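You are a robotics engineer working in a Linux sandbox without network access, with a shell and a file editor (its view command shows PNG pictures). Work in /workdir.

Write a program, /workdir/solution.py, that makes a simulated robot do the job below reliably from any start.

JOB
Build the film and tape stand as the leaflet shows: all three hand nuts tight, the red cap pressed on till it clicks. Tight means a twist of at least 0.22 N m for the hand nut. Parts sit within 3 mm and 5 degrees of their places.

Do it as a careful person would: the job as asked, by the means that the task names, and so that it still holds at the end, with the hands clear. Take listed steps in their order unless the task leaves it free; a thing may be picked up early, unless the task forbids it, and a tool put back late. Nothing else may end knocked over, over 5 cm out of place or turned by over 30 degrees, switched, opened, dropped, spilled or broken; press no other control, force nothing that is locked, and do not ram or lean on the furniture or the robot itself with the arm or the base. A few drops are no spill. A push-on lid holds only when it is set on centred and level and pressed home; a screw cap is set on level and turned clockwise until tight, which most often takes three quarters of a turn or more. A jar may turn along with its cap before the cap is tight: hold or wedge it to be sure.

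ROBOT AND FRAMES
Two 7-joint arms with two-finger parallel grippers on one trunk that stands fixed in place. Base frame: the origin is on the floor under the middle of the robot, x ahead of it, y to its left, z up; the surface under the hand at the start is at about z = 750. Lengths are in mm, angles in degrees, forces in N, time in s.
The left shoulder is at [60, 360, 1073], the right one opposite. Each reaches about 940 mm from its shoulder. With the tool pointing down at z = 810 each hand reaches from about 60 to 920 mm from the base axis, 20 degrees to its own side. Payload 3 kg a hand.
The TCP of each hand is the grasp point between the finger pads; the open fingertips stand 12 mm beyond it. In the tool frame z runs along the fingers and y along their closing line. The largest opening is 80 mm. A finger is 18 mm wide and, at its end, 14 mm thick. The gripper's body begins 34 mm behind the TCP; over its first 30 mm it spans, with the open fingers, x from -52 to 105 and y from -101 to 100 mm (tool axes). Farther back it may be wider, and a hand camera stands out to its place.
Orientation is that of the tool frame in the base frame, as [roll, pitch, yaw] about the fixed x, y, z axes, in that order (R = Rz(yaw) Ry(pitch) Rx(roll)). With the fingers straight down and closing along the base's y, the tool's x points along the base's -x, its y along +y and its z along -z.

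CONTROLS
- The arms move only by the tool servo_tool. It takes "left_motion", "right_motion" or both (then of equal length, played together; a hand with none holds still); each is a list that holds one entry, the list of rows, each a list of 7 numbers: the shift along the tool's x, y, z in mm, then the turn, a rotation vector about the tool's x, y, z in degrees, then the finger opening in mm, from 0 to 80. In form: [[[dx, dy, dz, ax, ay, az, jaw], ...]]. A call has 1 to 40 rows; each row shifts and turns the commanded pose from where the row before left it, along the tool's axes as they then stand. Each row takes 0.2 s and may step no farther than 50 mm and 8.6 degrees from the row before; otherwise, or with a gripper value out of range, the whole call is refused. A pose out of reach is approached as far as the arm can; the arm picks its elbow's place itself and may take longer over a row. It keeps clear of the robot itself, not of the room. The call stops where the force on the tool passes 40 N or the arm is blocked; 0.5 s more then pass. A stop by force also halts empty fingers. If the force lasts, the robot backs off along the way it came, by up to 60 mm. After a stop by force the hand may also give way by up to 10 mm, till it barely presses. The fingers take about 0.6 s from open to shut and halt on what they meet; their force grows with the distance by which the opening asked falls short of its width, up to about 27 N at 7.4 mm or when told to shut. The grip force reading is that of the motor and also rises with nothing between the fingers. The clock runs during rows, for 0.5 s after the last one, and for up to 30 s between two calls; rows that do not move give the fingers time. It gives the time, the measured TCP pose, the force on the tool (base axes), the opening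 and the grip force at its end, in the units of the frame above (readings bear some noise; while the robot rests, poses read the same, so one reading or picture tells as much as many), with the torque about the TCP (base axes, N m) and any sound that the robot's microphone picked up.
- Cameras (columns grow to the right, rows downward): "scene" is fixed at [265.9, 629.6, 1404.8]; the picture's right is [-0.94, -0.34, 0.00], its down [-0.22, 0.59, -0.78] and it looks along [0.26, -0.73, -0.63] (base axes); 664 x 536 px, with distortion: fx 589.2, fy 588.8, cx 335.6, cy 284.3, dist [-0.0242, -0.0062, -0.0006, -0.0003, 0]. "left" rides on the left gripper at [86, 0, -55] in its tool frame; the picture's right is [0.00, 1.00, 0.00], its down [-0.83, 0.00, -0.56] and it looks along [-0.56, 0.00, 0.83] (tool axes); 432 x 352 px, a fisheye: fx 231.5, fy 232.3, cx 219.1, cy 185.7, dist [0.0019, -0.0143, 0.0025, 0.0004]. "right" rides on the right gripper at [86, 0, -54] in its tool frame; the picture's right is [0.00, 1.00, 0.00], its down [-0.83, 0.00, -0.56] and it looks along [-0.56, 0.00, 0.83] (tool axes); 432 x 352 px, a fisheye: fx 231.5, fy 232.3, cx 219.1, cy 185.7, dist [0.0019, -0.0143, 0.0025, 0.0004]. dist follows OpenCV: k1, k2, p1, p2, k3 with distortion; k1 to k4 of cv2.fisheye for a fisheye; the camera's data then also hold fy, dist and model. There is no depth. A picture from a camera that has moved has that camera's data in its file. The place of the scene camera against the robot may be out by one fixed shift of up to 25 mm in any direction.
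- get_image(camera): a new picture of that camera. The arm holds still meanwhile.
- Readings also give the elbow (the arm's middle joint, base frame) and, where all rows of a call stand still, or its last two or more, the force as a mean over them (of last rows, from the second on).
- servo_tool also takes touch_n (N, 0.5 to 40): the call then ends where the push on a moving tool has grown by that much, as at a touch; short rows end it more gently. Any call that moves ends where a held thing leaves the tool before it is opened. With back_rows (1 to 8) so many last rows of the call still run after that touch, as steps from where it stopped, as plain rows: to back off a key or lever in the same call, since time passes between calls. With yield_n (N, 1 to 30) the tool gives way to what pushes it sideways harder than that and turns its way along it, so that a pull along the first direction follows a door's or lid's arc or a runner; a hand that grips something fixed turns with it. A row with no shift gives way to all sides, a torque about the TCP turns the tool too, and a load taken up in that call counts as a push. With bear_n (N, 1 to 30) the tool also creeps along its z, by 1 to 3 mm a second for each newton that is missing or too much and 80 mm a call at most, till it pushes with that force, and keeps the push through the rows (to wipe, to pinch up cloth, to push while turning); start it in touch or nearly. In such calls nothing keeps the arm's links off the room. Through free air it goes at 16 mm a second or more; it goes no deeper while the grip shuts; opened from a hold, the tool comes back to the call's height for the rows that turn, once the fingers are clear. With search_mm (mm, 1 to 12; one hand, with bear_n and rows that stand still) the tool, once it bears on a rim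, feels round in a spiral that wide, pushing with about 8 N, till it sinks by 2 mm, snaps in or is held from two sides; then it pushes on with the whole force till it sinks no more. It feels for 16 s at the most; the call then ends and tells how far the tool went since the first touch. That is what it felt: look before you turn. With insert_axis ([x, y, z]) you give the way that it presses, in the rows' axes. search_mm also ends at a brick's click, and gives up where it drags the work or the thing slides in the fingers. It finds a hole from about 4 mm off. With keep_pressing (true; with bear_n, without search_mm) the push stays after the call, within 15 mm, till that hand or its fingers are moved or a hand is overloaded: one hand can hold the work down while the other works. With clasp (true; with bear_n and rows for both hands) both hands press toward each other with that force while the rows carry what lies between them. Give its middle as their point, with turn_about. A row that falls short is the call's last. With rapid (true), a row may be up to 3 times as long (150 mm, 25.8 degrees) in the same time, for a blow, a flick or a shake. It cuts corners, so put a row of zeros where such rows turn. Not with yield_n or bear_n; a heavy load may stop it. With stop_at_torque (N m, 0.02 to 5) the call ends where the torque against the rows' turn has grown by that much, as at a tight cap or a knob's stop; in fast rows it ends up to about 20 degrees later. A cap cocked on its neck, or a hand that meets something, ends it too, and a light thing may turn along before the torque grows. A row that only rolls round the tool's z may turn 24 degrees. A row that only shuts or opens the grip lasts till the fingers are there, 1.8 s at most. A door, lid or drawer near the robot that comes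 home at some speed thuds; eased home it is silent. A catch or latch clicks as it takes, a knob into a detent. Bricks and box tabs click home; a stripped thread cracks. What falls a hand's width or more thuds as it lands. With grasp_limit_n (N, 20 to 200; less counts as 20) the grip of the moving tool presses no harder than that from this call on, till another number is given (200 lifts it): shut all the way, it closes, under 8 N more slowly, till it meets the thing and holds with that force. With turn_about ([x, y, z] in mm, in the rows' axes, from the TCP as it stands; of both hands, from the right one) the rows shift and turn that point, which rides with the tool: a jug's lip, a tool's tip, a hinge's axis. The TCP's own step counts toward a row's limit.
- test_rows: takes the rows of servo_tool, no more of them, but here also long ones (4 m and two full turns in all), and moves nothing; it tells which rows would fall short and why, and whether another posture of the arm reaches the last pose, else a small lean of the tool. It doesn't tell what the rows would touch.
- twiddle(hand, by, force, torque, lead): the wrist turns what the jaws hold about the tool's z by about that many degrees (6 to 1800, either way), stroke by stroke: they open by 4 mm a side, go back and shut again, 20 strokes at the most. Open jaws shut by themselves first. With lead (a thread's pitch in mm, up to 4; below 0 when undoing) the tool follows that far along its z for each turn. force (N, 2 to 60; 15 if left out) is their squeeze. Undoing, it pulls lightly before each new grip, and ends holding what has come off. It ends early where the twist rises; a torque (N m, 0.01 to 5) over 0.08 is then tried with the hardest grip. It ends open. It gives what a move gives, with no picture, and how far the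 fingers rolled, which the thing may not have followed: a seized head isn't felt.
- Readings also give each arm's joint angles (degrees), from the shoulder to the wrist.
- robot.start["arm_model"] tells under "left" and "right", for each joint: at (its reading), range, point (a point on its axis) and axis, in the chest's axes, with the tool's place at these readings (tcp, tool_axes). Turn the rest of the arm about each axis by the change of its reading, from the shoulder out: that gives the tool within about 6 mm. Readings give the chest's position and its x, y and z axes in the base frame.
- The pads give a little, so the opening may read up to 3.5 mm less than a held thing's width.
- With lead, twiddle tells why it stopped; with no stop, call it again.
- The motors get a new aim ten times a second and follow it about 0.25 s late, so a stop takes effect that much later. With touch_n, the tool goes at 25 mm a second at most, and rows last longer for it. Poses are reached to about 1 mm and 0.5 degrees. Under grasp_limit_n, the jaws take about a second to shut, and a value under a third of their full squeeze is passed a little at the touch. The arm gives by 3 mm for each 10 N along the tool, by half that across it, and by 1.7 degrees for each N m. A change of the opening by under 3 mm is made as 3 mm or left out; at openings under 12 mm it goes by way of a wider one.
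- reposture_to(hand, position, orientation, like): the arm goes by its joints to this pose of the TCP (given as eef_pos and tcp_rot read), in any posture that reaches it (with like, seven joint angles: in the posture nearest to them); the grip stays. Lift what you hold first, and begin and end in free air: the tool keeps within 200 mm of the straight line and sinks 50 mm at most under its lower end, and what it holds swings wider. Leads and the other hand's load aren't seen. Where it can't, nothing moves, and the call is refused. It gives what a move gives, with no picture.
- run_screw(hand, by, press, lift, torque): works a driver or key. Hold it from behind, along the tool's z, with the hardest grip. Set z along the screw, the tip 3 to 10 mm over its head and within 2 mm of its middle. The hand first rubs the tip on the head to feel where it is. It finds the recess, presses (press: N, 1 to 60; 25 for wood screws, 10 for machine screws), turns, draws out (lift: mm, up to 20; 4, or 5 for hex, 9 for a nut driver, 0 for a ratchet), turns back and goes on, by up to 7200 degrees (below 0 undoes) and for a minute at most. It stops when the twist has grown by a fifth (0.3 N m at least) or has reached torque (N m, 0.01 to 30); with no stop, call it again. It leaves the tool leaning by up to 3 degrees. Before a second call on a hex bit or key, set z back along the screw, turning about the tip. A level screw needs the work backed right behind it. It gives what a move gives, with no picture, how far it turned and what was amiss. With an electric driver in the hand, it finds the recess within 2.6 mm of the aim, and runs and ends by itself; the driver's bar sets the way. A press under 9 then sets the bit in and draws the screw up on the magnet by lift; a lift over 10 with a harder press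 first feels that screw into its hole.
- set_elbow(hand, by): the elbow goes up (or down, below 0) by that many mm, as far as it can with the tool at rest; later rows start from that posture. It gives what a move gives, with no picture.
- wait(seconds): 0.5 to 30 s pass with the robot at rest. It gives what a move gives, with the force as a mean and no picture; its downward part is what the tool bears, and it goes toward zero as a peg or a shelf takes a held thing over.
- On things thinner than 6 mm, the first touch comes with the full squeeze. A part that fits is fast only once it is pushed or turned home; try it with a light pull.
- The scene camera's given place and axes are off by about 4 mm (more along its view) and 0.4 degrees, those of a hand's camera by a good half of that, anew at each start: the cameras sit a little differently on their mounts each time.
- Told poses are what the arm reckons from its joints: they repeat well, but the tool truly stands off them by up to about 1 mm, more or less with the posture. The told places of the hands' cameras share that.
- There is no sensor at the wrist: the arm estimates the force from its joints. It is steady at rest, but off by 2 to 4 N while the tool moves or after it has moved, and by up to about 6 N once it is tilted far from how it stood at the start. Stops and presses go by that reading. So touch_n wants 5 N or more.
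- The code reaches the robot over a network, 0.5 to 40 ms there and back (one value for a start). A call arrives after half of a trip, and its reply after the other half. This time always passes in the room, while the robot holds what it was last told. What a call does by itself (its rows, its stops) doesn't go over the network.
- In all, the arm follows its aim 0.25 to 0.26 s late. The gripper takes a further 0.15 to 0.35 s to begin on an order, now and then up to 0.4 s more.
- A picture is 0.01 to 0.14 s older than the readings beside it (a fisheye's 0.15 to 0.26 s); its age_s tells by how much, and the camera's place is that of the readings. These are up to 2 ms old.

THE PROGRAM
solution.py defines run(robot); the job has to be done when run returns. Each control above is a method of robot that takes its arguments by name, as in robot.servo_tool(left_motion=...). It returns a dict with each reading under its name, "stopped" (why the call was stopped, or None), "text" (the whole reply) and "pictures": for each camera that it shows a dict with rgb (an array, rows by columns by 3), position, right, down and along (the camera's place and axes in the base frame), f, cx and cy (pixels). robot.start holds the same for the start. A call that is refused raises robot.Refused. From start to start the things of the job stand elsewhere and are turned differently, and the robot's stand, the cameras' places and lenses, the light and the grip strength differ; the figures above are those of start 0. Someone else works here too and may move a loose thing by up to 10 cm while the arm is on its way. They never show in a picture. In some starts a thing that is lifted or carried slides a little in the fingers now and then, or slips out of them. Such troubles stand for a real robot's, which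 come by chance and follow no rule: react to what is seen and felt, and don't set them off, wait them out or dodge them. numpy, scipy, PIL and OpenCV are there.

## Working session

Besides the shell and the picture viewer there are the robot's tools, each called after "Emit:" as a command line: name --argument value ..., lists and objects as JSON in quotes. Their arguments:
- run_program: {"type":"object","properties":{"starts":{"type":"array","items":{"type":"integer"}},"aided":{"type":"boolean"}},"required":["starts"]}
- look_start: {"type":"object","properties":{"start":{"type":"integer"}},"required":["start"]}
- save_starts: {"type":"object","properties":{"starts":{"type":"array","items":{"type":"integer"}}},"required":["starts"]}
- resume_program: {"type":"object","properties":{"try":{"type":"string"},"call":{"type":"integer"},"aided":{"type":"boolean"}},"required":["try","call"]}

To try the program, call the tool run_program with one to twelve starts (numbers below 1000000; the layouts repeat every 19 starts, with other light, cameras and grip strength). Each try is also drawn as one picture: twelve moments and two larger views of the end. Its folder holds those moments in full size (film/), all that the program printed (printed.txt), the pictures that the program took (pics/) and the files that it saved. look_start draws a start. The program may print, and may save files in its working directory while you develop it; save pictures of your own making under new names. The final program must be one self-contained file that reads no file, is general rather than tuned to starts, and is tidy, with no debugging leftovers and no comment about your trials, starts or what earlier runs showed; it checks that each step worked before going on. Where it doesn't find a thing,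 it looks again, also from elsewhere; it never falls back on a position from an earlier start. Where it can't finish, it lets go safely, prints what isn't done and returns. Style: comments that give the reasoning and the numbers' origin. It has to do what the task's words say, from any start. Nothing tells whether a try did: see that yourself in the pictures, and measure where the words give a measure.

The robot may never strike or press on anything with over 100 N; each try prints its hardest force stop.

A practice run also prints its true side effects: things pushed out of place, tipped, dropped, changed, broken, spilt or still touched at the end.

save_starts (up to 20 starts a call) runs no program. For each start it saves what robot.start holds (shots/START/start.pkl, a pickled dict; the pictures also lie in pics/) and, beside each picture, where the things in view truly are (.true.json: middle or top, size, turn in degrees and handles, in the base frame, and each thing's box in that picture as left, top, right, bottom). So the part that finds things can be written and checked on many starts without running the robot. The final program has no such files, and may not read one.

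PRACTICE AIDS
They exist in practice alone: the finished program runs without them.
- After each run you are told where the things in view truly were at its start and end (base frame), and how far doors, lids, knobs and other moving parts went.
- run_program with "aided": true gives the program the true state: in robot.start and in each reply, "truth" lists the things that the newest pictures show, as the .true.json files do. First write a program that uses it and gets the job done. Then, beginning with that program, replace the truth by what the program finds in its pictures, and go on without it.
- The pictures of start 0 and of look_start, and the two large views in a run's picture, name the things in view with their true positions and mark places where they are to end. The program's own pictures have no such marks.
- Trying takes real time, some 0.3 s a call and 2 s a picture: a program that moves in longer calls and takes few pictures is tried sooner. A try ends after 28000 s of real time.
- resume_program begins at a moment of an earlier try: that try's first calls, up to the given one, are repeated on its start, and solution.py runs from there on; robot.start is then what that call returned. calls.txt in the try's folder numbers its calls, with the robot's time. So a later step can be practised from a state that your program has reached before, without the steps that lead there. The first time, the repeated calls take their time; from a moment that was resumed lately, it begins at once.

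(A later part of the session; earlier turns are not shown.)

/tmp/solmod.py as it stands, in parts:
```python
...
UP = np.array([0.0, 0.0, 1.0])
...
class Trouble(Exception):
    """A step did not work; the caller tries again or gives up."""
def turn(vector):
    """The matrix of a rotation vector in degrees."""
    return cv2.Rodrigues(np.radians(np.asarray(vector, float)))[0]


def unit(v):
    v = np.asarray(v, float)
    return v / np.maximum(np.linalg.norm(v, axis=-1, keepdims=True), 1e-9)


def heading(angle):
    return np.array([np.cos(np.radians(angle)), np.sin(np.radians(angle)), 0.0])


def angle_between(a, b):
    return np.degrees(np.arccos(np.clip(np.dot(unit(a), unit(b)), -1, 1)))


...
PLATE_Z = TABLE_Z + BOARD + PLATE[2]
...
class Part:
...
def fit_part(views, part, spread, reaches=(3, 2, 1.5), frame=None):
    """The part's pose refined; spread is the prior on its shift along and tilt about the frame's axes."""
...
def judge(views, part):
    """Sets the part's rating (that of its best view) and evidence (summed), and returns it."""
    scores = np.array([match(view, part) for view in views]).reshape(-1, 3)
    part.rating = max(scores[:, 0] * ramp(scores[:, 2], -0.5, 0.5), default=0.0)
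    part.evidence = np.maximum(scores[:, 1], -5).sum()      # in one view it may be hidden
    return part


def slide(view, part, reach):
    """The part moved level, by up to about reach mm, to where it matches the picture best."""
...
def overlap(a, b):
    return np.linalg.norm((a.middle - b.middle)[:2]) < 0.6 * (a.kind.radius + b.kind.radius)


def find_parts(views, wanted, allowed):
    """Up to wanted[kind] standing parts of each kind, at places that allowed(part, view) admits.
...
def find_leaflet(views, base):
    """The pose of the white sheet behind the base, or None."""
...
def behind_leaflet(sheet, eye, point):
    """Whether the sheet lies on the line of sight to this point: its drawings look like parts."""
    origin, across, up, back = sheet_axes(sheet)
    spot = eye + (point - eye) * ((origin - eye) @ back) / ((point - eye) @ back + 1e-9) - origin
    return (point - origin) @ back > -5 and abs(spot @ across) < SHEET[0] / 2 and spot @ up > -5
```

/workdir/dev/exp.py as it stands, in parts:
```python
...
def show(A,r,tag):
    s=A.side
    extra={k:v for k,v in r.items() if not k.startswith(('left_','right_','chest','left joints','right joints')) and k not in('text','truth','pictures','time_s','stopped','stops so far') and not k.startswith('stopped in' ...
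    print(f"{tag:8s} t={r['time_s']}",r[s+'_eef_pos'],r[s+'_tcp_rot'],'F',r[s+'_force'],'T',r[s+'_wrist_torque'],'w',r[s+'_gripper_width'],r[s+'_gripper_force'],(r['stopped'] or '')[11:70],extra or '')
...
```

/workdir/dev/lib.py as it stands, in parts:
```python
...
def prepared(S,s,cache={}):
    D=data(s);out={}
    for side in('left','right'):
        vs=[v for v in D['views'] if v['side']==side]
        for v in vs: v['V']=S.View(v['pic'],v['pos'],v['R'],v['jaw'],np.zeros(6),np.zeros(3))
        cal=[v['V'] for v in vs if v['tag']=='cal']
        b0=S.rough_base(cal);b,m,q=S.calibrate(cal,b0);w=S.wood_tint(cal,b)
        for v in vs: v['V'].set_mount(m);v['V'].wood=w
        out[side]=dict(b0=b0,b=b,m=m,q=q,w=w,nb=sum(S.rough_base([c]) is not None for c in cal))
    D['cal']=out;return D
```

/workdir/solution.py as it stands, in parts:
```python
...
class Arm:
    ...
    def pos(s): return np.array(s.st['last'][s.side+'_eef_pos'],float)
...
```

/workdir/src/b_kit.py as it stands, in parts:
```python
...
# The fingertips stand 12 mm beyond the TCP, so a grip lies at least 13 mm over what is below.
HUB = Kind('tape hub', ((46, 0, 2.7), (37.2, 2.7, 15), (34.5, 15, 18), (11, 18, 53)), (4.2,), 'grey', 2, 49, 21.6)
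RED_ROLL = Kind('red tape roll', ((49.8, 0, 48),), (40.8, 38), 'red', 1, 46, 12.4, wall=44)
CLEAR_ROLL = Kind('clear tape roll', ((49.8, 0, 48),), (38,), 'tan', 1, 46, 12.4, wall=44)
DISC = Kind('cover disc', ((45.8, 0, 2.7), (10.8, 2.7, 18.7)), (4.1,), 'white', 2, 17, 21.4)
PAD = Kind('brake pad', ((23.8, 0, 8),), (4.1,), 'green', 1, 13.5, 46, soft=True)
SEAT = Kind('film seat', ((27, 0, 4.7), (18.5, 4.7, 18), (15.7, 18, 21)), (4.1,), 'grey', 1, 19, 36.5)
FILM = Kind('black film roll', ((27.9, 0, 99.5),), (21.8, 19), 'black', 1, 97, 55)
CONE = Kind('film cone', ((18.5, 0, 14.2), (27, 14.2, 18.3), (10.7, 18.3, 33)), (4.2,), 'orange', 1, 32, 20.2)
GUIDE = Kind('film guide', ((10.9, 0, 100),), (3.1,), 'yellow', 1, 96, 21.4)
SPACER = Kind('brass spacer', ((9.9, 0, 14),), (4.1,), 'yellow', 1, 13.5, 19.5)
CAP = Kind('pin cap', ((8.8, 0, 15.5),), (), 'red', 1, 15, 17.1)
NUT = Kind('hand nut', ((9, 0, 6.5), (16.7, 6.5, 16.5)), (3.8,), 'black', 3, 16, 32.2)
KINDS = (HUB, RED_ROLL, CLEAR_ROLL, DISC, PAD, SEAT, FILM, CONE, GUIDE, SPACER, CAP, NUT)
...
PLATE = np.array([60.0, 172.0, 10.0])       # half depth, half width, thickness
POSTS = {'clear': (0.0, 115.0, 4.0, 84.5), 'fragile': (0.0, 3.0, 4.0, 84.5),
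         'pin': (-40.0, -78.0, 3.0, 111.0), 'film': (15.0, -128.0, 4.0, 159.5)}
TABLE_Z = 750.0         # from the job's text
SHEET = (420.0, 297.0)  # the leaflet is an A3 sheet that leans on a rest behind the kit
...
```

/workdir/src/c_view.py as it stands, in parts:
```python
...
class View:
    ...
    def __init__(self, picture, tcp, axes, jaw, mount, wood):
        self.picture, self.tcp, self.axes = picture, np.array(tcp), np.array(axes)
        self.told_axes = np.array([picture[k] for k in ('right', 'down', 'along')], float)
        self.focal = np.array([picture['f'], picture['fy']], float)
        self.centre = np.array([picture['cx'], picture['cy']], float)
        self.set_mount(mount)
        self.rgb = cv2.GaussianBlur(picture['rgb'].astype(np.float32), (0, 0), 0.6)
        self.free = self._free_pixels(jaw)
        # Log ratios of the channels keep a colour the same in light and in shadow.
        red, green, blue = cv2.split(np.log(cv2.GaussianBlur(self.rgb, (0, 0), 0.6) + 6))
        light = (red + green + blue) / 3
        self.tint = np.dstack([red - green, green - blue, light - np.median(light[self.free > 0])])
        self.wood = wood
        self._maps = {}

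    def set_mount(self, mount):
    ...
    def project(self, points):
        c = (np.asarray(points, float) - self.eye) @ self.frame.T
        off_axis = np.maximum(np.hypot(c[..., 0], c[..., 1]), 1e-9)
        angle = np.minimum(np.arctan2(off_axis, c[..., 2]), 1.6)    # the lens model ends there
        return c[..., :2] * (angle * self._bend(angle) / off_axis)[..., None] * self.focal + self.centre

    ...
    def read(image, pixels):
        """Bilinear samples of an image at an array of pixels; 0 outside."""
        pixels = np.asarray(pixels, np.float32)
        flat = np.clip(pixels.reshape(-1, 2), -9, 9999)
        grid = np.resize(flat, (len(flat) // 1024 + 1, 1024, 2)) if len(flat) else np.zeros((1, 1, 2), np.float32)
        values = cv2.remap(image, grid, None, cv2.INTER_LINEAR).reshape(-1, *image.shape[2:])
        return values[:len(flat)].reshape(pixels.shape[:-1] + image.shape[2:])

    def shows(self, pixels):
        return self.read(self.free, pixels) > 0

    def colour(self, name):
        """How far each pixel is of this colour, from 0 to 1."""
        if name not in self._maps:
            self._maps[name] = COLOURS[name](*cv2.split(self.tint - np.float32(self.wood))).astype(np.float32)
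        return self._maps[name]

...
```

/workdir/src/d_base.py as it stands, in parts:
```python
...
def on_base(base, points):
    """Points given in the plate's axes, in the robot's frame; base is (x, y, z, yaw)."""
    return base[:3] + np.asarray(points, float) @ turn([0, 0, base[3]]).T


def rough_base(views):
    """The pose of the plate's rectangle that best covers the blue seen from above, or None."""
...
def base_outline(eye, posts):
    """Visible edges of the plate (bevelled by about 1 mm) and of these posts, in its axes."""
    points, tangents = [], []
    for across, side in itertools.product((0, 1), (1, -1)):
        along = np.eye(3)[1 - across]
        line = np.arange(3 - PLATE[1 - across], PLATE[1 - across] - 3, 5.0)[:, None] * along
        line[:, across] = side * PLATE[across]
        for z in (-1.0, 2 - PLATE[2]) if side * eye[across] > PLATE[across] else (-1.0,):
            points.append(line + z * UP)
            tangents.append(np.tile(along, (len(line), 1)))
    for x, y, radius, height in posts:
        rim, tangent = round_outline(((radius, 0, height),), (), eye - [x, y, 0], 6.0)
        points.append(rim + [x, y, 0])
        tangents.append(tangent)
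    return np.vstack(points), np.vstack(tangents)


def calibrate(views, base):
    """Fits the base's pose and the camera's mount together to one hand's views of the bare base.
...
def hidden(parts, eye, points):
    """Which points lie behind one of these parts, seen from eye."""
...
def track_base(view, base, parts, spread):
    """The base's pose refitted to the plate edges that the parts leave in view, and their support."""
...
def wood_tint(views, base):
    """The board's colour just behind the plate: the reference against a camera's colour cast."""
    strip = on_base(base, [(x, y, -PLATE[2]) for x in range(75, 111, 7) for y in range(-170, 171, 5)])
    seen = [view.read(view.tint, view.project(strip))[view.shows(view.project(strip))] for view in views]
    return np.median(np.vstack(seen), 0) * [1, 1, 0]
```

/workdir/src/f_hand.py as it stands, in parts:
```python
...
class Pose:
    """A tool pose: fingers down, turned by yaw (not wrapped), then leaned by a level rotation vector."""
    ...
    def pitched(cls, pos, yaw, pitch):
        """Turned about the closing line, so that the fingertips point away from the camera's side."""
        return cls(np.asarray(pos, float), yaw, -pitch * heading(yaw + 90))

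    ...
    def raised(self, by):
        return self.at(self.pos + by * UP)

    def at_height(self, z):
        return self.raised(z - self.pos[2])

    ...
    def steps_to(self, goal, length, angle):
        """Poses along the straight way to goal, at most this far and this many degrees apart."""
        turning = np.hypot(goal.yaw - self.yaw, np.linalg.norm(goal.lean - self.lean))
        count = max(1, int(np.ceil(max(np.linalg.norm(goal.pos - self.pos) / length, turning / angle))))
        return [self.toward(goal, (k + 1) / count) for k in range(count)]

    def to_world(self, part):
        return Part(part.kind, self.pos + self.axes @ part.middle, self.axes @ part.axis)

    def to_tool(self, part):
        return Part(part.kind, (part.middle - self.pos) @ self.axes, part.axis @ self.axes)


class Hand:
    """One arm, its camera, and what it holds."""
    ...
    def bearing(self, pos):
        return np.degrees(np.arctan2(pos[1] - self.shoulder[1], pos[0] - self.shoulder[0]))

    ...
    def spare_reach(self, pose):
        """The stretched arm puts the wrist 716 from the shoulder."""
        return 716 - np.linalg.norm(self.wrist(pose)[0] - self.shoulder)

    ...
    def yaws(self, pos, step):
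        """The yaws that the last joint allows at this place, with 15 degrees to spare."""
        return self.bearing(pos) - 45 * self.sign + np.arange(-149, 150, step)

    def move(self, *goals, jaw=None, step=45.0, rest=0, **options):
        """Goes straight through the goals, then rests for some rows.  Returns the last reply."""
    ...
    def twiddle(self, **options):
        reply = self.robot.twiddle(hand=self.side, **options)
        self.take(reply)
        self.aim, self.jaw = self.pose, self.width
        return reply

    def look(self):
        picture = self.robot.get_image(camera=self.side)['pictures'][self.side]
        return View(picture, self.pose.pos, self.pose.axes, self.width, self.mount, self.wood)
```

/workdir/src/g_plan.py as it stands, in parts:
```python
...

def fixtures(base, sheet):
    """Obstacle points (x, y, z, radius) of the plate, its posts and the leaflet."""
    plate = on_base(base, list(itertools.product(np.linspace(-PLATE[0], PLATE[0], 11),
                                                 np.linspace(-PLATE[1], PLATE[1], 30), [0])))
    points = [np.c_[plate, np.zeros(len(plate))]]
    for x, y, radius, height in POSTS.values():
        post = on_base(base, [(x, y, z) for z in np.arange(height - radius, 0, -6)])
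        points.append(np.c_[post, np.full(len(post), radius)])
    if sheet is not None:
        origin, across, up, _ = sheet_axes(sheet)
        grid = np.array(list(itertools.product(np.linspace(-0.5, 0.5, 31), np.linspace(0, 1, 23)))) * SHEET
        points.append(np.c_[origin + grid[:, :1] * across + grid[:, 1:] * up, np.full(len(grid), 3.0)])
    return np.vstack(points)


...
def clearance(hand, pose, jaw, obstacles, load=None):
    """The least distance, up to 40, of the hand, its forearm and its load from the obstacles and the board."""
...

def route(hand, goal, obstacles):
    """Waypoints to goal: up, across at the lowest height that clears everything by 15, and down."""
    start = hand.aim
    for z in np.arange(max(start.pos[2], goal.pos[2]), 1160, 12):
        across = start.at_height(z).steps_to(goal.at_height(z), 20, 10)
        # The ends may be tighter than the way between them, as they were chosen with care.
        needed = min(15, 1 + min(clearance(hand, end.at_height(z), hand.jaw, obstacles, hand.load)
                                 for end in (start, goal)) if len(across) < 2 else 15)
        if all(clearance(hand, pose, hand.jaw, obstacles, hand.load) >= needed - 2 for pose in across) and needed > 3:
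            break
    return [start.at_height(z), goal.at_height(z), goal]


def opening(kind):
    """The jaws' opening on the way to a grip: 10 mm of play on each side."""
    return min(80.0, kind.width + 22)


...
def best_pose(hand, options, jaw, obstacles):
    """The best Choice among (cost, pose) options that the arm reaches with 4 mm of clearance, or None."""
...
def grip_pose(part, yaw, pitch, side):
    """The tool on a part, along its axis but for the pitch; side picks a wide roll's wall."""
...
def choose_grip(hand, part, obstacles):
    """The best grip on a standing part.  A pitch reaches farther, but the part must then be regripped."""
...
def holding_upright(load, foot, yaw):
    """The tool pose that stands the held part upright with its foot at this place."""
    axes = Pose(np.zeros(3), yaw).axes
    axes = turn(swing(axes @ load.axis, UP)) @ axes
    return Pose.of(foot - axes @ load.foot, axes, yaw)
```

```bash
cd /workdir; python3 - <<'E'
p='src/g_plan.py';s=open(p).read()
a=s.index("def route(");b=s.index("def opening(")
s=s[:a]+'''def route(hand, goal, obstacles):
    """Waypoints to goal: up, across at the lowest height that clears everything by 14, and down."""
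    start = hand.aim
    for z in np.arange(max(start.pos[2], goal.pos[2]), 1200, 12):
        across = [start.at_height(z), *start.at_height(z).steps_to(goal.at_height(z), 20, 10)]
        if all(clearance(hand, pose, hand.jaw, obstacles, hand.load) >= 14 for pose in across):
            break
    return [start.at_height(z), goal.at_height(z), goal]


'''+s[b:]
s=s.replace('''def fixtures(base, sheet):
    """Obstacle points (x, y, z, radius) of the plate, its posts and the leaflet."""''','''def fixtures(base, posts, sheet):
    """Obstacle points (x, y, z, radius) of the plate, these posts and the leaflet."""''').replace('''    for x, y, radius, height in POSTS.values():
        post = on_base''','''    for x, y, radius, height in posts:
        post = on_base''')
open(p,'w').write(s)
p='src/b_kit.py';s=open(p).read()
s=s.replace("'grey', 2, 49, 21.6","'grey', 2, 54, 21.6").replace("1, 46, 12.4, wall","1, 50.5, 12.4, wall").replace("'black', 1, 97, 55","'black', 1, 101, 55").replace("'black', 3, 16, 32.2","'black', 3, 17.5, 32.2")
s=s.replace("TABLE_Z = 750.0 ",'''
# The leaflet's steps: the part, its post, and the height of its foot over the plate when home.
# The middle nut comes first, as the camera swings close by the tall post while it is turned.
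STEPS = ((PAD, 'film', 0), (HUB, 'fragile', 0), (HUB, 'clear', 0),
         (SEAT, 'film', 8), (RED_ROLL, 'fragile', 3), (CLEAR_ROLL, 'clear', 3),
         (FILM, 'film', 13), (DISC, 'clear', 53), (DISC, 'fragile', 53),
         (GUIDE, 'pin', 0), (CONE, 'film', 99),
         (CAP, 'pin', 100), (SPACER, 'film', 132),
         (NUT, 'fragile', 72), (NUT, 'clear', 72), (NUT, 'film', 146))

TABLE_Z = 750.0 ''')
open(p,'w').write(s)
E
cat > src/h_job.py <<'E'
# ---------------------------------------------------------------------------------------------
# The job
# ---------------------------------------------------------------------------------------------

TOUCH = 8.0     # a touch: safely over the 2 to 4 N by which the force reading drifts in motion


def post_point(base, post, height):
    return on_base(base, [*POSTS[post][:2], height])


def on_post(base, kind, post, height):
    return Part(kind, post_point(base, post, height + kind.height / 2))


class Job:
    def __init__(self, robot):
        self.hands = [Hand(robot, 'left'), Hand(robot, 'right')]
        self.active = None      # the hand over the table; the other one is parked
        self.sheet = None
        self.loose = []         # the parts on the table
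        self.done = []          # the steps that are finished
        self.overview = []      # views of the bare table, to find room for setting a part down

    # ----- what stands where -----

    def stack(self, hand, skip_post=None):
        return [on_post(hand.base, *step) for step in self.done if step[1] != skip_post]

    def obstacles(self, hand, skip_parts=(), skip_post=None):
        parts = [p for p in self.loose if p not in skip_parts] + self.stack(hand, skip_post)
        posts = [post for name, post in POSTS.items() if name != skip_post]
        return np.vstack([fixtures(hand.base, posts, self.sheet), *map(surface, parts)])

    def wanted(self):
        """How many parts of each kind should be on the table."""
        gone = [step[0] for step in self.done] + [hand.load.kind for hand in self.hands if hand.load]
        return {kind: kind.count - gone.count(kind) for kind in KINDS if kind.count > gone.count(kind)}

    def search(self, hand, views):
        """The loose parts that these views show."""
        stack = self.stack(hand)

        def allowed(part, view):
            local = (part.middle - hand.base[:3]) @ turn([0, 0, hand.base[3]])
            return not (np.all(np.abs(local[:2]) < PLATE[:2]) or hidden(stack, view.eye, part.middle[None])[0]
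                        or self.sheet is not None and behind_leaflet(self.sheet, view.eye, part.middle))
        return find_parts(views, self.wanted(), allowed)

    def refresh(self, hand, view):
        """Notes parts that have turned up at new places in this view: someone else works here too."""
        seen = self.search(hand, [view])
        for new in seen:
            if new.rating > 0.9 and not any(overlap(new, old) and old.kind is not new.kind for old in self.loose):
                same = [old for old in self.loose if old.kind is new.kind]
                if not any(np.linalg.norm(new.middle - old.middle) < 10 for old in same):
                    unseen = [old for old in same if not any(np.linalg.norm(p.middle - old.middle) < 10 for p in seen)]
                    if len(same) < self.wanted()[new.kind]:
                        self.loose.append(new)
                    elif unseen:
                        old = min(unseen, key=lambda p: np.linalg.norm(p.middle - new.middle))
                        old.middle, old.axis = new.middle, new.axis

    # ----- getting about -----

    def park(self, hand):
        side = hand.base[1] if hand.base is not None else 0.0
        goal = Pose(np.array([400.0, side + 430 * hand.sign, 1070.0]))
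        hand.move(*(route(hand, goal, self.obstacles(hand)) if hand.base is not None else [goal]))

    def travel(self, hand, goal, jaw=None):
        """Takes the hand to goal over everything in between, and lets it come to rest."""
        if self.active is not hand:
            self.park(self.hands[1 - self.hands.index(hand)])
            self.active = hand
        hand.jaw = hand.jaw if jaw is None else jaw
        reply = hand.move(*route(hand, goal, self.obstacles(hand)), rest=2)
        if not reply['stopped'] and np.linalg.norm(hand.pose.pos - goal.pos) > 2:
            reply = hand.move(goal, rest=2)
        if reply['stopped'] or np.linalg.norm(hand.pose.pos - goal.pos) > 6:
            raise Trouble(f'the {hand.side} hand did not get through: {reply["stopped"] or "out of reach"}')

    def look_from(self, hand, offset, yaw, pitch):
        """A view from a place given against the base, or from as near to it as the arm gets."""
        pose = Pose.pitched(hand.base[:3] + offset, yaw, pitch)
        while hand.spare_reach(pose) < 10:
            pose = pose.at(pose.pos - 10 * heading(hand.bearing(pose.pos)))
        self.travel(hand, pose, jaw=80)
        return hand.look()

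    # ----- the first look round -----

    def find_base(self):
        left, right = self.hands
        self.park(right)
        self.active = left
        views = []
        for x, y in ((420, 60), (420, -130), (560, 200), (330, 0)):
            left.move(Pose(np.array([x, y, 1090.0])), jaw=80, rest=2)
            views.append(left.look())
            base = rough_base(views)
            if base is not None:
                left.base = right.base = base
                return
        raise Trouble('the blue base is not in sight')

    def calibrate_hand(self, hand):
        """Circles the base 60 over its tallest post, with the camera on every side that the wrist allows."""
        views = [self.look_from(hand, 220 * UP - back * heading(yaw * hand.sign), yaw * hand.sign, pitch)
                 for yaw, pitch, back in ((60, 0, 100), (0, 0, 100), (-70, 10, 150), (-140, -20, 0),
                                          (-70, -10, 45), (0, -15, 20))]
        base, mount, support = calibrate(views, rough_base(views) if rough_base(views) is not None else hand.base)
        if support < 0.6:
            raise Trouble('the base does not look as it should')
        hand.base, hand.mount, hand.wood = base, mount, wood_tint(views, base)
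        for view in views:
            view.wood = hand.wood
        self.overview += views

    def side_views(self, hand):
        """Three views of this hand's half of the table."""
        return [self.look_from(hand, np.array([x, y * hand.sign, 245.0]), 0, pitch)
                for x, y, pitch in ((110, 120, -10), (110, 340, -10), (-20, 340, -5))]

    def begin(self):
        self.find_base()
        views = []
        for hand in self.hands:
            self.calibrate_hand(hand)
            views += self.side_views(hand)
        self.sheet = find_leaflet(views, self.active.base)
        self.loose = self.search(self.active, views)

    def survey(self):
        """Looks over the whole table anew."""
        hands = sorted(self.hands, key=lambda hand: hand is not self.active)
        views = [view for hand in hands for view in self.side_views(hand)]
        self.loose = self.search(self.active, views)

    # ----- taking a part -----

    def choose_place(self, hand, load, step):
        """The best pose in which this hand holds the load home on its post, or None."""
        kind, post, height = step
        foot = post_point(hand.base, post, max(height, POSTS[post][3] - 32 - kind.grip))
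        options = [(0, holding_upright(load, foot, yaw)) for yaw in hand.yaws(foot, 10.6)]
        return best_pose(hand, options, kind.width + 16, self.obstacles(hand, skip_post=post))

    def choose_hand(self, part, step, skip_parts=()):
        """The best grip of either hand; one that cannot also reach the post has to pass the part on."""
        choices = []
        for hand in self.hands:
            choice = choose_grip(hand, part, self.obstacles(hand, skip_parts=(part, *skip_parts)))
            if choice:
                choice.cost += 3 * (hand is not self.active) - 0.02 * hand.sign * (part.middle[1] - hand.base[1])
                if step:
                    place = self.choose_place(hand, grip_pose(part, 0, 0, 1).to_tool(part), step)
                    choice.cost += min(place.cost, 30) if place else 45
                choices.append(choice)
        return min(choices, key=lambda choice: choice.cost, default=None)

    def clear_way(self, part):
        """Moves aside the neighbour that keeps both hands from this part."""
        for other in sorted(self.loose, key=lambda p: np.linalg.norm(p.middle - part.middle))[1:5]:
            if self.choose_hand(part, None, (other,)) and self.choose_hand(other, None):
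                self.set_down(self.pick(other, None), away=True)
                return
        raise Trouble(f'no hand gets at the {part.kind.name}')

    def approach(self, part, step):
        """Brings a hand over the part and looks, until the picture agrees with the planned grip."""
        views = []
        for _ in range(6):
            choice = self.choose_hand(part, step)
            if choice is None:
                self.clear_way(part)
                continue
            hand, kind = choice.hand, part.kind
            hover = choice.pose.raised(kind.height - kind.grip + 40)       # fingertips 28 over its top
            if views and hand is self.active and len(hand.aim.steps_to(hover, 7, 12)) == 1:
                return hand, hover, choice.pose
            views = views if hand is self.active else []
            self.travel(hand, hover, jaw=opening(kind))
            view = hand.look()
            before = part.middle
            self.refresh(hand, view)
            views = [view] + (views[:1] if part.middle is before else [])
            # One view tells the height poorly, so the height found before is kept close.
            lean = 1 if kind.radius < 20 else 5
            fit = fit_part(views, slide(view, part, 6), (3, 3, 1.0 if part.middle is before else 3, lean, lean), (5, 3, 2, 1.5))
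            if fit.tilt < 3:    # on the board's edge a part leans by 4 degrees or more
                fit = fit_part(views, Part(kind, fit.middle), (3, 3, 1, 0.01, 0.01), (2, 1.5))
            if judge([view], fit).rating < 0.7:
                self.loose.remove(part)
                raise Trouble(f'the {kind.name} is no longer where it was')
            part.middle, part.axis = fit.middle, fit.axis
        raise Trouble(f'no steady look at the {part.kind.name}')

    def measure_load(self, hand, view):
        """Finds how the part sits in the fingers.  It may have slid down or swung about the closing line."""
        held, axes = hand.pose.to_world(hand.load), hand.pose.axes
        fits = []
        for sag, swung in ((0, 0), (5, 0), (10, 0), (0, 10), (0, -10), (0, 25), (0, -25)):
            rotation = turn(swung * axes[:, 1])
            axis = rotation @ held.axis
            start = Part(held.kind, hand.pose.pos + rotation @ (held.middle - hand.pose.pos) - sag * UP, axis)
            frame = np.c_[unit(np.cross(axes[:, 1], axis)), unit(np.cross(axis, np.cross(axes[:, 1], axis))), axis]
            fit = judge([view], fit_part([view], start, (3, 1.5, 1.5, 1, 1.5), (7, 4, 2.5, 1.5, 1.5), frame))
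            fit.evidence *= 1.0 if sag or swung else 1.06       # in doubt it sits as it did
            fits.append(fit)
        best = max(fits, key=lambda fit: fit.evidence)
        if best.rating < 0.55:
            raise Trouble(f'the {held.kind.name} is not in the fingers')
        hand.load = hand.pose.to_tool(best)

    def pick(self, part, step):
        """Grips and lifts the part.  Returns the hand."""
        kind = part.kind
        hand, hover, grip = self.approach(part, step)
        hand.move(hover)
        hand.move(grip, step=5, rest=1, touch_n=TOUCH)
        if np.linalg.norm(hand.pose.pos - grip.pos) > 4:
            hand.move(hover)
            raise Trouble(f'the fingers met something on the way to the {kind.name}')
        # A full squeeze would pinch the soft pad's hole shut.
        hand.move(jaw=kind.width - 2 if kind.soft else 0)
        if abs(hand.width - kind.width) > 4:
            hand.move(jaw=opening(kind))
            hand.move(hover)
            raise Trouble(f'the jaws missed the {kind.name}')
        self.loose.remove(part)
        hand.load = hand.pose.to_tool(part)
        hand.load.middle[1] = np.sign(hand.load.middle[1]) * kind.wall      # the jaws have centred it
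        if hand.move(hover.raised(10), step=15, rest=2)['stopped']:
            raise Trouble(f'the {kind.name} did not come up')
        self.measure_load(hand, hand.look())
        return hand

    # ----- setting a part down -----

    def plain(self, spot, radius):
        """Whether the table is bare wood round this spot, with no edge or step."""
        ring = np.array([spot + r * heading(a) for r in np.linspace(0, radius, 5) for a in range(0, 360, 20)])
        for view in self.overview:
            pixels = view.project(ring)
            if view.shows(pixels).all() and view.read(view.colour('wood'), pixels).min() > 0.5:
                return True
        return False

    def set_down(self, hand, away=False):
        """Stands the held part on the free table before the base; away keeps it far from the posts."""
        kind, obstacles = hand.load.kind, self.obstacles(hand)
        options = []
        for gap, y in itertools.product((45, 85, 125), range(-280, 281, 40)):
            spot = on_base(hand.base, [-PLATE[0] - gap - kind.radius, y, TABLE_Z - PLATE_Z])
            room = (np.linalg.norm(obstacles[:, :2] - spot[:2], axis=1)).min() - kind.radius
            if room > 35 and self.plain(spot, kind.radius + 8):
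                cost = (-0.2 * gap - 0.1 * y * hand.sign if away else 0.03 * abs(y)) + 0.3 * max(0, 90 - room)
                options += [(cost, holding_upright(hand.load, spot, yaw)) for yaw in hand.yaws(spot, 21)]
        choice = best_pose(hand, options, opening(kind), obstacles)
        if choice is None:
            raise Trouble(f'no room to set the {kind.name} down')
        self.travel(hand, choice.pose.raised(25))
        self.measure_load(hand, hand.look())
        foot = choice.pose.to_world(hand.load).foot
        rest = holding_upright(hand.load, [*foot[:2], TABLE_Z], choice.pose.yaw)
        hand.move(rest.raised(9), step=10)
        hand.move(rest.raised(-3), step=1.5, touch_n=TOUCH - 2)
        self.loose.append(Part(kind, np.array([*foot[:2], TABLE_Z + kind.height / 2])))
        hand.load = None
        hand.move(jaw=opening(kind))
        hand.move(hand.aim.raised(kind.height - kind.grip + 40), step=20)

    def fetch(self, step):
        """Returns a hand that holds a part for this step nearly upright and can reach its post."""
        kind, post, _ = step
        for _ in range(4):
            if not any(p.kind is kind for p in self.loose):
                self.survey()
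            parts = [p for p in self.loose if p.kind is kind]
            if not parts:
                raise Trouble(f'no {kind.name} is in sight')
            costs = [getattr(self.choose_hand(p, step), 'cost', 1e3) for p in parts]
            hand = self.pick(parts[int(np.argmin(costs))], step)
            if angle_between(hand.load.axis, -UP) < 6 and self.choose_place(hand, hand.load, step):
                return hand
            self.set_down(hand)
        raise Trouble(f'no good grip on the {kind.name}')

    # ----- putting a part on its post -----

    def check_base(self, hand, view):
        """Follows the base, which is loose and may creep as parts are felt onto its posts."""
        parts = self.stack(hand) + self.loose + ([hand.pose.to_world(hand.load)] if hand.load else [])
        base, (share, count) = track_base(view, hand.base, parts, 1.0)
        if share > 0.5 and count > 25:
            hand.base = base

    def lower(self, hand, depth, enough):
        """Lowers the held part along its post until its foot is at depth, or stops within enough of it.

        It can catch on the post's tip and on ledges in its bore; there it is felt free.
        """
        def foot():
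            return hand.pose.to_world(hand.load).foot[2]

        for _ in range(5):
            reply = hand.move(hand.aim.raised(depth - foot()), step=3, touch_n=TOUCH)
            if foot() < depth + enough:
                return True
            caught = foot()
            if 'force' in (reply['stopped'] or ''):
                hand.move(rest=3, bear_n=TOUCH, search_mm=4)
            if foot() < depth + enough:
                return True
            if foot() > caught - 1.5:
                return False
        return False

    def put_on(self, hand, step):
        """Threads the held part on its post as far as it goes, or as the palm allows."""
        kind, post, height = step
        top = POSTS[post][3]
        yaw = self.choose_place(hand, hand.load, step).pose.yaw
        self.travel(hand, holding_upright(hand.load, post_point(hand.base, post, top + 16), yaw))
        for _ in range(4):
            view = hand.look()
            self.measure_load(hand, view)
            self.check_base(hand, view)
            hand.move(holding_upright(hand.load, post_point(hand.base, post, top + 5), yaw), step=8, rest=1)
            # The palm, 34 behind the TCP, must stay over the post: from there a part slides down by itself.
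            palm = hand.base[2] + top - 32 + hand.pose.to_world(hand.load).foot[2] - hand.pose.pos[2]
            # A nut meets its thread 7 over its place, and the cap its catch 3 over it.
            seat = hand.base[2] + height + {NUT: 7, CAP: 3}.get(kind, 0)
            if self.lower(hand, max(palm, seat - 3), 3 if palm > seat else 6):
                return
            hand.move(hand.aim.raised(hand.base[2] + top + 16 - hand.pose.to_world(hand.load).foot[2]), step=10)
            hand.move(holding_upright(hand.load, post_point(hand.base, post, top + 16), yaw), rest=2)
        raise Trouble(f'the {kind.name} does not go on its post')

    def let_go(self, hand, step):
        """Opens a little (a roll's inner finger is close to the post) and rises clear of the post."""
        kind, post, _ = step
        hand.load = None
        hand.move(jaw=max(hand.jaw, kind.width + (7 if kind.wall else 12)), rest=3)
        hand.move(hand.aim.at_height(hand.base[2] + POSTS[post][3] + 40), step=20)

    def press_cap(self, hand):
        """Presses ever harder until the click; such a fit takes 5 to about 25 N."""
        for force in (12, 19, 26, 30):
            if hand.move(rest=6, bear_n=force).get('heard'):
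                return True
        return False

    def tighten(self, hand):
        """Runs the nut down its 1.25 mm thread, about six turns, to a twist well over the 0.22 N m asked."""
        for _ in range(3):
            reply = hand.twiddle(by=1800, force=20, lead=1.25, torque=0.3)
            if 'twist' in (reply['stopped'] or ''):
                return True
        return False

    def height_on_post(self, hand, step):
        """Looks at the post from the side; returns how far over its place the part sits, or None."""
        kind, post, height = step
        self.travel(hand, hand.aim.at(hand.aim.pos + 60 * heading(hand.aim.yaw + 180)))
        view = hand.look()
        self.check_base(hand, view)
        rises = np.arange(0, POSTS[post][3] - height + 3, 2.0)
        best = max((judge([view], on_post(hand.base, kind, post, height + rise)) for rise in rises), key=lambda p: p.evidence)
        best = judge([view], fit_part([view], best, (0.4, 0.4, 4, 0.5, 0.5)))
        return best.foot[2] - hand.base[2] - height if best.rating > 0.6 else None

    def mount(self, step):
        kind = step[0]
        hand = self.fetch(step)
        self.put_on(hand, step)
        if kind is CAP and not self.press_cap(hand):
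            print('no click')
        if kind is NUT and not self.tighten(hand):
            print('not tight')
        self.let_go(hand, step)
        self.done.append(step)
        rise = self.height_on_post(hand, step)
        print('RISE', rise)

    def build(self):
        self.begin()
        for step in STEPS:
            for attempt in range(3):
                try:
                    self.mount(step)
                    break
                except Trouble as trouble:
                    print(trouble)
                    if any(hand.load for hand in self.hands):
                        return
            else:
                return
        self.park(self.active)


def run(robot):
    Job(robot).build()
E
cat > dev/debug_tail.py <<'E'


# ======== DEV ONLY ========
import pickle as _pk, time as _tm, traceback as _tb, os as _os
np.set_printoptions(precision=1, suppress=True, linewidth=220)
_LOG=[];_T=[0,0];_N=[0]
def _f(p): return f'{p.kind.name} m={p.middle} ax={np.round(p.axis*57.3,1)[:2]} r={p.rating:.2f}'
_mv=Hand.move
def _move(self,*g,**o):
    r=_mv(self,*g,**o);_T[0]=r['time_s']
    if o.get('touch_n') or o.get('bear_n') or r['stopped'] or r.get('heard') or not g:
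        print(f"    {self.side[0]} t={r['time_s']:.0f} c{_N[0]} {'touch' if o.get('touch_n') else 'search' if o.get('search_mm') else 'bear' if o.get('bear_n') else 'move' if g else 'jaw'} {self.pose.pos} y{self.pose.yaw:.0f} F{self.force} w{self.width} g{r[self.side+'_gripper_force']}",(r['stopped'] or '')[-60:],r.get('heard') or '')
    return r
Hand.move=_move
_tw=Hand.twiddle
def _twid(self,**o):
    r=_tw(self,**o);print(f"    twiddle t={r['time_s']:.0f} c{_N[0]}",self.pose.pos,r.get('fingers rolled'),r.get('strokes'),r[self.side+'_wrist_torque'],r['stopped'],r.get('heard') or '');return r
Hand.twiddle=_twid
_lk=Hand.look
def _look(self):
    v=_lk(self);v.n=len(_LOG)
    _LOG.append(dict(side=self.side,pic=v.picture,pos=v.tcp,R=v.axes,jaw=self.width,mount=self.mount,wood=self.wood,base=self.base,call=_N[0],
        load=self.load and (self.load.kind.name,self.load.middle.copy(),self.load.axis.copy()),truth=getattr(self.robot,'last_truth',None)))
    return v
Hand.look=_look
def _wrap(name,show):
    f=getattr(Job,name)
    def g(self,*a,**k):
        r=f(self,*a,**k);show(self,r,*a);return r
    setattr(Job,name,g)
_wrap('begin',lambda j,r:print('BEGIN',[(h.base,h.mount.round(2)) for h in j.hands],j.sheet,len(j.loose),'c',_N[0]))
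_wrap('survey',lambda j,r:print('SURVEY',[_f(p) for p in j.loose]))
_wrap('approach',lambda j,r,p,s:print(f'  grip v{len(_LOG)-1} {r[0].side} {_f(p)} tcp={r[2].pos} yaw={r[2].yaw:.0f} lean={r[2].lean[:2]} spare={r[0].spare_reach(r[2]):.0f}'))
_wrap('measure_load',lambda j,r,h,v:print(f'  load v{v.n} foot={h.load.foot} ax={np.round(h.load.axis*57.3,1)[:2]} r={judge([v],h.pose.to_world(h.load)).rating:.2f}'))
_wrap('check_base',lambda j,r,h,v:print(f'  base v{v.n}',h.base.round(1)))
_mt=Job.mount
def _mount(self,step,*a):
    print(f'STEP {len(self.done)} {step[0].name} {step[1]} t={_T[0]:.0f} c{_N[0]} cpu={_tm.process_time():.0f}');return _mt(self,step,*a)
Job.mount=_mount
class _Rob:
    def __init__(s,r): s._r=r
    def __getattr__(s,n):
        a=getattr(s._r,n)
        if n in('servo_tool','get_image','twiddle','test_rows','wait','reposture_to','set_elbow'):
            def f(**k):
                _N[0]+=1;r=a(**k)
                if n=='get_image': s.last_truth=r.get('truth')
                return r
            return f
        return a
_run=run
def run(robot):
    try: _run(_Rob(robot))
    except Exception: _tb.print_exc(file=__import__('sys').stdout)
    finally: _pk.dump(_LOG,open('views.pkl','wb'));print('END t',_T[0],'calls',_N[0],'pics',len(_LOG),'cpu',round(_tm.process_time()))
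E
cat > dev/build.py <<'E'
import glob,sys
src=''.join(open(f).read() for f in sorted(glob.glob('/workdir/src/*.py')))
if 'final' not in sys.argv: src+=open('/workdir/dev/debug_tail.py').read()
for extra in sys.argv[1:]:
    if extra.endswith('.py'): src+=open(extra).read()
open('/workdir/solution.py','w').write(src);compile(src,'s','exec');print(src.count('\n'),'lines')
E
cp solution.py dev/collect.py; python3 dev/build.py
export OMP_NUM_THREADS=1; cat > /tmp/t11.py <<'E'
import sys,time;sys.path.insert(0,'dev')
from lib import *
S=load()
np.set_printoptions(precision=1,suppress=True,linewidth=200)
D=prepared(S,21)
for v in D['views'][:6]: t=time.time();print(S.rough_base([v['V']]),time.time()-t)
print(D['cal']['left']['b'])
class R: pass
K={k.name:k for k in S.KINDS}
import json
for s in range(19):
    st=pickle.load(open(f'shots/{s}/start.pkl','rb'));r=R();r.start=st
    T={}
    for f in glob.glob(f'shots/{s}/pics/*.true.json'):
        j=json.load(open(f));j=j if isinstance(j,list) else j.get('things',j)
        for t in j: T[(t['name'],*t['centre'])]=t
    J=S.Job(r);g=[t for t in T.values() if t['name']=='film guide'][0]['centre'];b=np.array([g[0]-190,g[1]+300,766,0.])
    for h in J.hands:h.base=b
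    J.sheet=np.array([b[0]+233,b[1],0,28.]);J.loose=[S.Part(K[t['name']],np.array(t['centre'],float)) for t in T.values()]
    t0=time.time();out=[]
    for step in S.STEPS:
        ps=[p for p in J.loose if p.kind is step[0]];cs=[J.choose_hand(p,step) for p in ps];i=int(np.argmin([c.cost if c else 1e3 for c in cs]));c=cs[i]
        if c: J.active=c.hand;c.hand.aim=c.pose
        out.append(step[0].name.split()[-1][:4]+(':NONE' if c is None else f':{c.hand.side[0]}'+(f'({c.cost:.0f},p{np.linalg.norm(c.pose.lean):.0f})' if c.cost>12 else '')))
        J.loose.remove(ps[i]);J.done.append(step)
    print(s,f'{time.time()-t0:.1f}s',' '.join(out))
E
python3 /tmp/t11.py
```

```text
1405 linesTraceback (most recent call last):
  File "/tmp/t11.py", line 5, in <module>
    D=prepared(S,21)
  File "/workdir/dev/lib.py", line 21, in prepared
    b0=S.rough_base(cal);b,m,q=S.calibrate(cal,b0);w=S.wood_tint(cal,b)
                               ~~~~~~~~~~~^^^^^^^^
  File "/tmp/solmod.py", line 416, in calibrate
    p, support = fit_outline(views, outline, to_pixels, [*base, *np.zeros(6)],
                                                        ^^^^^^^^^^^^^^^^^^^^^
TypeError: Value after * must be an iterable, not NoneType
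```

```bash
cd /workdir; export OMP_NUM_THREADS=1 OPENBLAS_NUM_THREADS=1; python3 - <<'E'
p='src/c_view.py';s=open(p).read()
s=s.replace('''        self.wood = wood
        self._maps = {}
''','''        self.set_wood(wood)

    def set_wood(self, wood):
        """Sets the wood's tint, against which all colours are judged."""
        self.wood, self._maps = wood, {}
''');open(p,'w').write(s)
p='src/h_job.py';s=open(p).read();s=s.replace("view.wood = hand.wood","view.set_wood(hand.wood)");open(p,'w').write(s)
p='dev/lib.py';s=open(p).read();s=s.replace("np.zeros(6),np.zeros(3))","np.zeros(6),np.array([.15,.3,0]))").replace("v['V'].wood=w","v['V'].set_wood(w)");open(p,'w').write(s)
E
wc -l src/*; python3 dev/build.py; python3 /tmp/t11.py
```

```text
   47 src/a_head.py
   60 src/b_kit.py
  245 src/c_view.py
  102 src/d_base.py
  209 src/e_parts.py
  129 src/f_hand.py
  157 src/g_plan.py
  404 src/h_job.py
 1353 total
1408 lines
[621.   9. 766.   0.] 0.02684926986694336
[624.  12. 766.   0.] 0.026544570922851562
[624.   9. 766.   0.] 0.026985645294189453
[621.  12. 766.   0.] 0.02676677703857422
[621.   9. 766.   0.] 0.0265963077545166
[621.   9. 766.   0.] 0.026430368423461914
[622.5  10.2 766.1   0.1]
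0 5.4s pad:r(86,p20) hub:l hub:l seat:r roll:l roll:l roll:r disc:r disc:r guid:r cone:r cap:r spac:r nut:l nut:r nut:r(17,p0)
1 7.7s pad:r(12,p0) hub:l hub:l seat:r(64,p20) roll:l roll:l roll:r disc:r disc:r guid:r cone:r cap:r spac:r(43,p0) nut:l nut:l(14,p0) nut:l
2 5.3s pad:r hub:l hub:l seat:r roll:l roll:l roll:r disc:r disc:r guid:r cone:r cap:r(34,p0) spac:r(19,p0) nut:l nut:r nut:l(57,p8)
3 4.9s pad:r(51,p14) hub:l hub:l seat:r(14,p0) roll:l roll:l roll:r disc:r disc:r guid:r cone:r cap:l spac:r(31,p0) nut:r nut:r(35,p0) nut:r(36,p0)
4 8.0s pad:r(60,p14) hub:l hub:l seat:r roll:l roll:l roll:r disc:r disc:r guid:r cone:r cap:r(21,p0) spac:r nut:l(25,p0) nut:l(14,p0) nut:r(57,p14)
5 4.5s pad:r(12,p0) hub:l hub:l seat:r roll:l roll:l roll:r disc:r disc:r guid:r cone:r cap:r spac:r(13,p0) nut:r nut:l nut:r
6 6.7s pad:r hub:l hub:l seat:r roll:l roll:l roll:r disc:r disc:r guid:r cone:r cap:l(67,p20) spac:l nut:l nut:l nut:r
7 8.2s pad:NONE hub:l hub:l seat:r roll:l roll:l roll:r disc:r disc:r guid:r cone:r cap:r spac:r nut:l nut:l(55,p14) nut:l(89,p8)
8 6.5s pad:NONE hub:l hub:l seat:r roll:l roll:l roll:r disc:r disc:r guid:r cone:r cap:r(72,p8) spac:r(15,p0) nut:l nut:r nut:r(67,p14)
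9 7.0s pad:r hub:l hub:l seat:r roll:l roll:l roll:r disc:r disc:r guid:r cone:r cap:r spac:r nut:l nut:l nut:r(63,p14)
10 5.3s pad:r hub:l hub:l seat:r roll:l roll:l roll:r disc:r disc:r guid:r cone:r cap:l(13,p0) spac:l nut:l nut:l(16,p0) nut:l
11 8.3s pad:r(12,p0) hub:l hub:l seat:r roll:l roll:l roll:r disc:r disc:r guid:r cone:r cap:l spac:r(39,p0) nut:l nut:l nut:l(61,p20)
12 5.4s pad:r(13,p0) hub:l hub:l seat:r(13,p0) roll:l roll:l roll:r disc:r disc:r guid:r cone:r cap:r(52,p14) spac:r(74,p8) nut:r(13,p0) nut:r(38,p0) nut:r(12,p0)
13 5.2s pad:r hub:l hub:l seat:r(29,p0) roll:l roll:l roll:r disc:r disc:r guid:r cone:r cap:r(33,p0) spac:r(15,p0) nut:r nut:l nut:l
14 5.5s pad:r hub:l hub:l seat:r roll:l roll:l roll:r disc:r disc:r guid:r cone:r cap:r spac:l(34,p0) nut:l nut:l nut:l
15 4.5s pad:r(96,p20) hub:l hub:l seat:r roll:l roll:l roll:r disc:r disc:r guid:r cone:r(13,p0) cap:r spac:r(23,p0) nut:l nut:r nut:l(18,p0)
16 4.7s pad:r(63,p14) hub:l hub:l seat:r roll:l roll:l roll:r disc:r disc:r guid:r cone:r cap:r spac:r nut:l nut:l nut:r(21,p0)
17 6.0s pad:r hub:l hub:l seat:r roll:l roll:l roll:r disc:r disc:r guid:r cone:r cap:r(81,p8) spac:r(40,p0) nut:l nut:r nut:r
18 7.1s pad:NONE hub:l hub:l seat:r roll:l roll:l roll:r disc:r disc:r guid:r cone:r cap:r(20,p0) spac:r(73,p20) nut:l nut:l nut:r(38,p0)
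```

Emit:
run_program --starts '[10]' --aided true

```text
start 10: the program ran to its end; ended at 77 s after 46 calls; force stops 0; side effects: stand pad is still touched; picture: runs/014_start10/film.png
truly, at the start (base frame, mm): tape hub middle [477.0, 210.0, 782.0], turned -89.0 degrees; clear tape roll middle [706.0, 355.0, 780.0], turned -149.0 degrees; cover disc middle [513.0, -285.0, 765.0], turned -90.0 degrees; tape hub middle [529.0, 355.0, 782.0], turned -19.0 degrees; red tape roll middle [646.0, 205.0, 780.0], turned -89.0 degrees; cover disc middle [514.0, -447.0, 765.0], turned 108.0 degrees; brake pad middle [763.0, -410.0, 758.0], turned -83.0 degrees; film seat middle [633.0, -345.0, 766.0], turned -90.0 degrees; black film roll middle [658.0, -432.0, 806.0], turned -90.0 degrees; film cone middle [623.0, -258.0, 772.0], turned -90.0 degrees; brass spacer middle [669.0, 117.0, 763.0], turned -147.0 degrees; film guide middle [713.0, -340.0, 806.0], turned -90.0 degrees; pin cap middle [647.0, -124.0, 764.0], turned -104.0 degrees; hand nut middle [717.0, 28.0, 764.0], turned 180.0 degrees; hand nut middle [643.0, 45.0, 764.0], turned 26.0 degrees; hand nut middle [708.0, -45.0, 764.0], turned -40.0 degrees
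truly, at the end (base frame, mm): tape hub middle [477.0, 210.0, 782.0], turned -89.0 degrees; clear tape roll middle [706.0, 355.0, 780.0], turned -149.0 degrees; cover disc middle [513.0, -285.0, 765.0], turned -90.0 degrees; tape hub middle [529.0, 355.0, 782.0], turned -19.0 degrees; red tape roll middle [646.0, 205.0, 780.0], turned -89.0 degrees; cover disc middle [514.0, -447.0, 765.0], turned 108.0 degrees; brake pad middle [762.0, -411.0, 792.0], turned -83.0 degrees; film seat middle [633.0, -345.0, 766.0], turned -90.0 degrees; black film roll middle [658.0, -432.0, 806.0], turned -90.0 degrees; film cone middle [623.0, -258.0, 772.0], turned -90.0 degrees; brass spacer middle [669.0, 117.0, 763.0], turned -147.0 degrees; film guide middle [713.0, -340.0, 806.0], turned -90.0 degrees; pin cap middle [647.0, -124.0, 764.0], turned -104.0 degrees; hand nut middle [717.0, 28.0, 764.0], turned 180.0 degrees; hand nut middle [643.0, 45.0, 764.0], turned 26.0 degrees; hand nut middle [708.0, -45.0, 764.0], turned -40.0 degrees
BEGIN [(array([522.1, -40.4, 766. ,  -0.1]), array([-0.1,  0.9, -0.2,  0.2, -0.1, -0.1])), (array([521.4, -41.6, 766. ,   0. ]), array([ 0.5,  0.2,  2.4,  0.2, -0.2, -0.1]))] [755.6 -40.9  -0.   28.2] 16 c 40
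STEP 0 brake pad film t=60 c40 cpu=6
  grip v19 right brake pad m=[ 762.2 -411.1  757.6] ax=[10.1  0.3] r=1.11 tcp=[ 763.9 -411.1  766.9] yaw=146 lean=[-0.3 10.2] spare=55
    r t=75 c44 touch [ 763.8 -410.3  767.4] y146 F[-0.8  0.8  3. ] w67.9 g0.1  
    r t=76 c45 jaw [ 763.7 -410.2  767.3] y146 F[0.2 0.7 1.5] w44.5 g3.8  
    r t=77 c46 move [ 763.6 -410.5  801.5] y146 F[0.2 1.7 0.2] w44.2 g2.9 ng left the tool; the commanded pose is now the measured one 
the brake pad did not come up
END t 76.7 calls 46 pics 20 cpu 6
```

```bash
cd /workdir; tail -4 runs/014_start10/calls.txt | cut -c1-700; grep -h -A12 -i "pad" runs/00[678]_start9/printed.txt | cut -c1-200 | head -20
```

```text
43 72.5 s servo_tool
44 74.6 s servo_tool
45 75.7 s servo_tool
46 76.7 s servo_tool
{'stopped': None, 'text': 'left hand would fall short: row 1 (row 1: the arm is stretched; short by 84.0 mm and 0.0 degrees; no clear posture reaches the last pose from here)', 'left hand would fall s
{'stopped': None, 'text': 'every row is in reach', 'every row is in reach': '', 'truth': [{'name': 'tape hub', 'centre': [523.0, 150.0, 782.0], 'size': [92.0, 92.0, 53.0], 'yaw': -90.0, 'tilt': 0, 'fo
look [500.3, 80.1, 1101.2] [179.1, 55.9, 88.9] None 28.2 [1.8, -3.3, -0.7]
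--
   truth brake pad [710.0, -315.0, 760.0] 0 -90.0 [756.0, 764.0]
down     t=42.1 [523.7, 149.8, 805.4] [-180.0, 0.0, 180.0] F [-0.8, -0.5, 0.6] T [0.0, -0.03, 0.15] w 80.0 0.0  {'stops so far': '2, the hardest at 73 N'}
shut     t=43.7 [523.7, 149.8, 805.4] [-180.0, 0.0, 180.0] F [-0.8, -0.7, 0.3] T [0.02, -0.03, 0.16] w 21.6 21.1  {'stops so far': '2, the hardest at 73 N'}
up       t=45.2 [522.8, 150.3, 979.2] [-180.0, -0.1, 180.0] F [-0.4, -0.3, -1.5] T [0.01, -0.17, 0.0] w 21.6 20.8  {'stops so far': '2, the hardest at 73 N'}
over     t=48.4 [522.3, 25.7, 904.0] [-180.0, 0.0, 180.0] F [-0.5, 0.4, -0.4] T [-0.02, -0.01, 0.08] w 21.6 21.2  {'stops so far': '2, the hardest at 73 N'}
enter    t=50.4 [523.4, 25.8, 892.0] [-180.0, 0.0, 180.0] F [0.0, -0.6, 1.0] T [0.01, 0.01, 0.09] w 21.6 21.5  {'stops so far': '2, the hardest at 73 N'}
seat     t=51.7 [523.2, 25.5, 881.4] [-179.9, 0.1, 180.0] F [1.7, -1.7, -0.4] T [0.01, -0.12, 0.18] w 21.6 21.3 stopped in row 4 (left hand): the force on the tool changed by as much as was asked; the
open     t=53.3 [522.7, 26.4, 881.2] [-179.9, 0.1, 180.0] F [0.1, -0.6, 0.2] T [0.1, -0.12, 0.16] w 31.7 0.1  {'stops so far': '2, the hardest at 73 N'}
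away     t=54.4 [523.0, 26.4, 980.6] [180.0, -0.4, -180.0] F [-1.1, -1.0, 0.6] T [0.06, -0.2, 0.01] w 31.7 0.1  {'stops so far': '2, the hardest at 73 N'}
   truth tape hub [522.0, 26.0, 859.0] 0 -90.0 [832.0, 886.0]
   truth tape hub [489.0, 328.0, 782.0] 0 45.0 [756.0, 809.0]
down     t=61.2 [489.8, 327.8, 806.7] [179.9, 0.1, 179.9] F [-0.5, -0.6, 0.1] T [0.09, -0.04, -0.02] w 80.0 0.0  {'stops so far': '2, the hardest at 73 N'}
shut     t=62.7 [489.7, 327.9, 806.7] [179.9, 0.1, -179.7] F [-0.1, -0.6, 0.1] T [0.06, 0.0, 0.01] w 21.6 20.9  {'stops so far': '2, the hardest at 73 N'}
--
   truth brake pad [537.0, -218.0, 770.0] 0 -147.0 [766.0, 774.0]
down     t=53.7 [522.2, 150.0, 806.9] [-180.0, 0.0, -180.0] F [-0.2, -0.2, -0.2] T [0.01, -0.12, 0.04] w 80.0 0.0  
```

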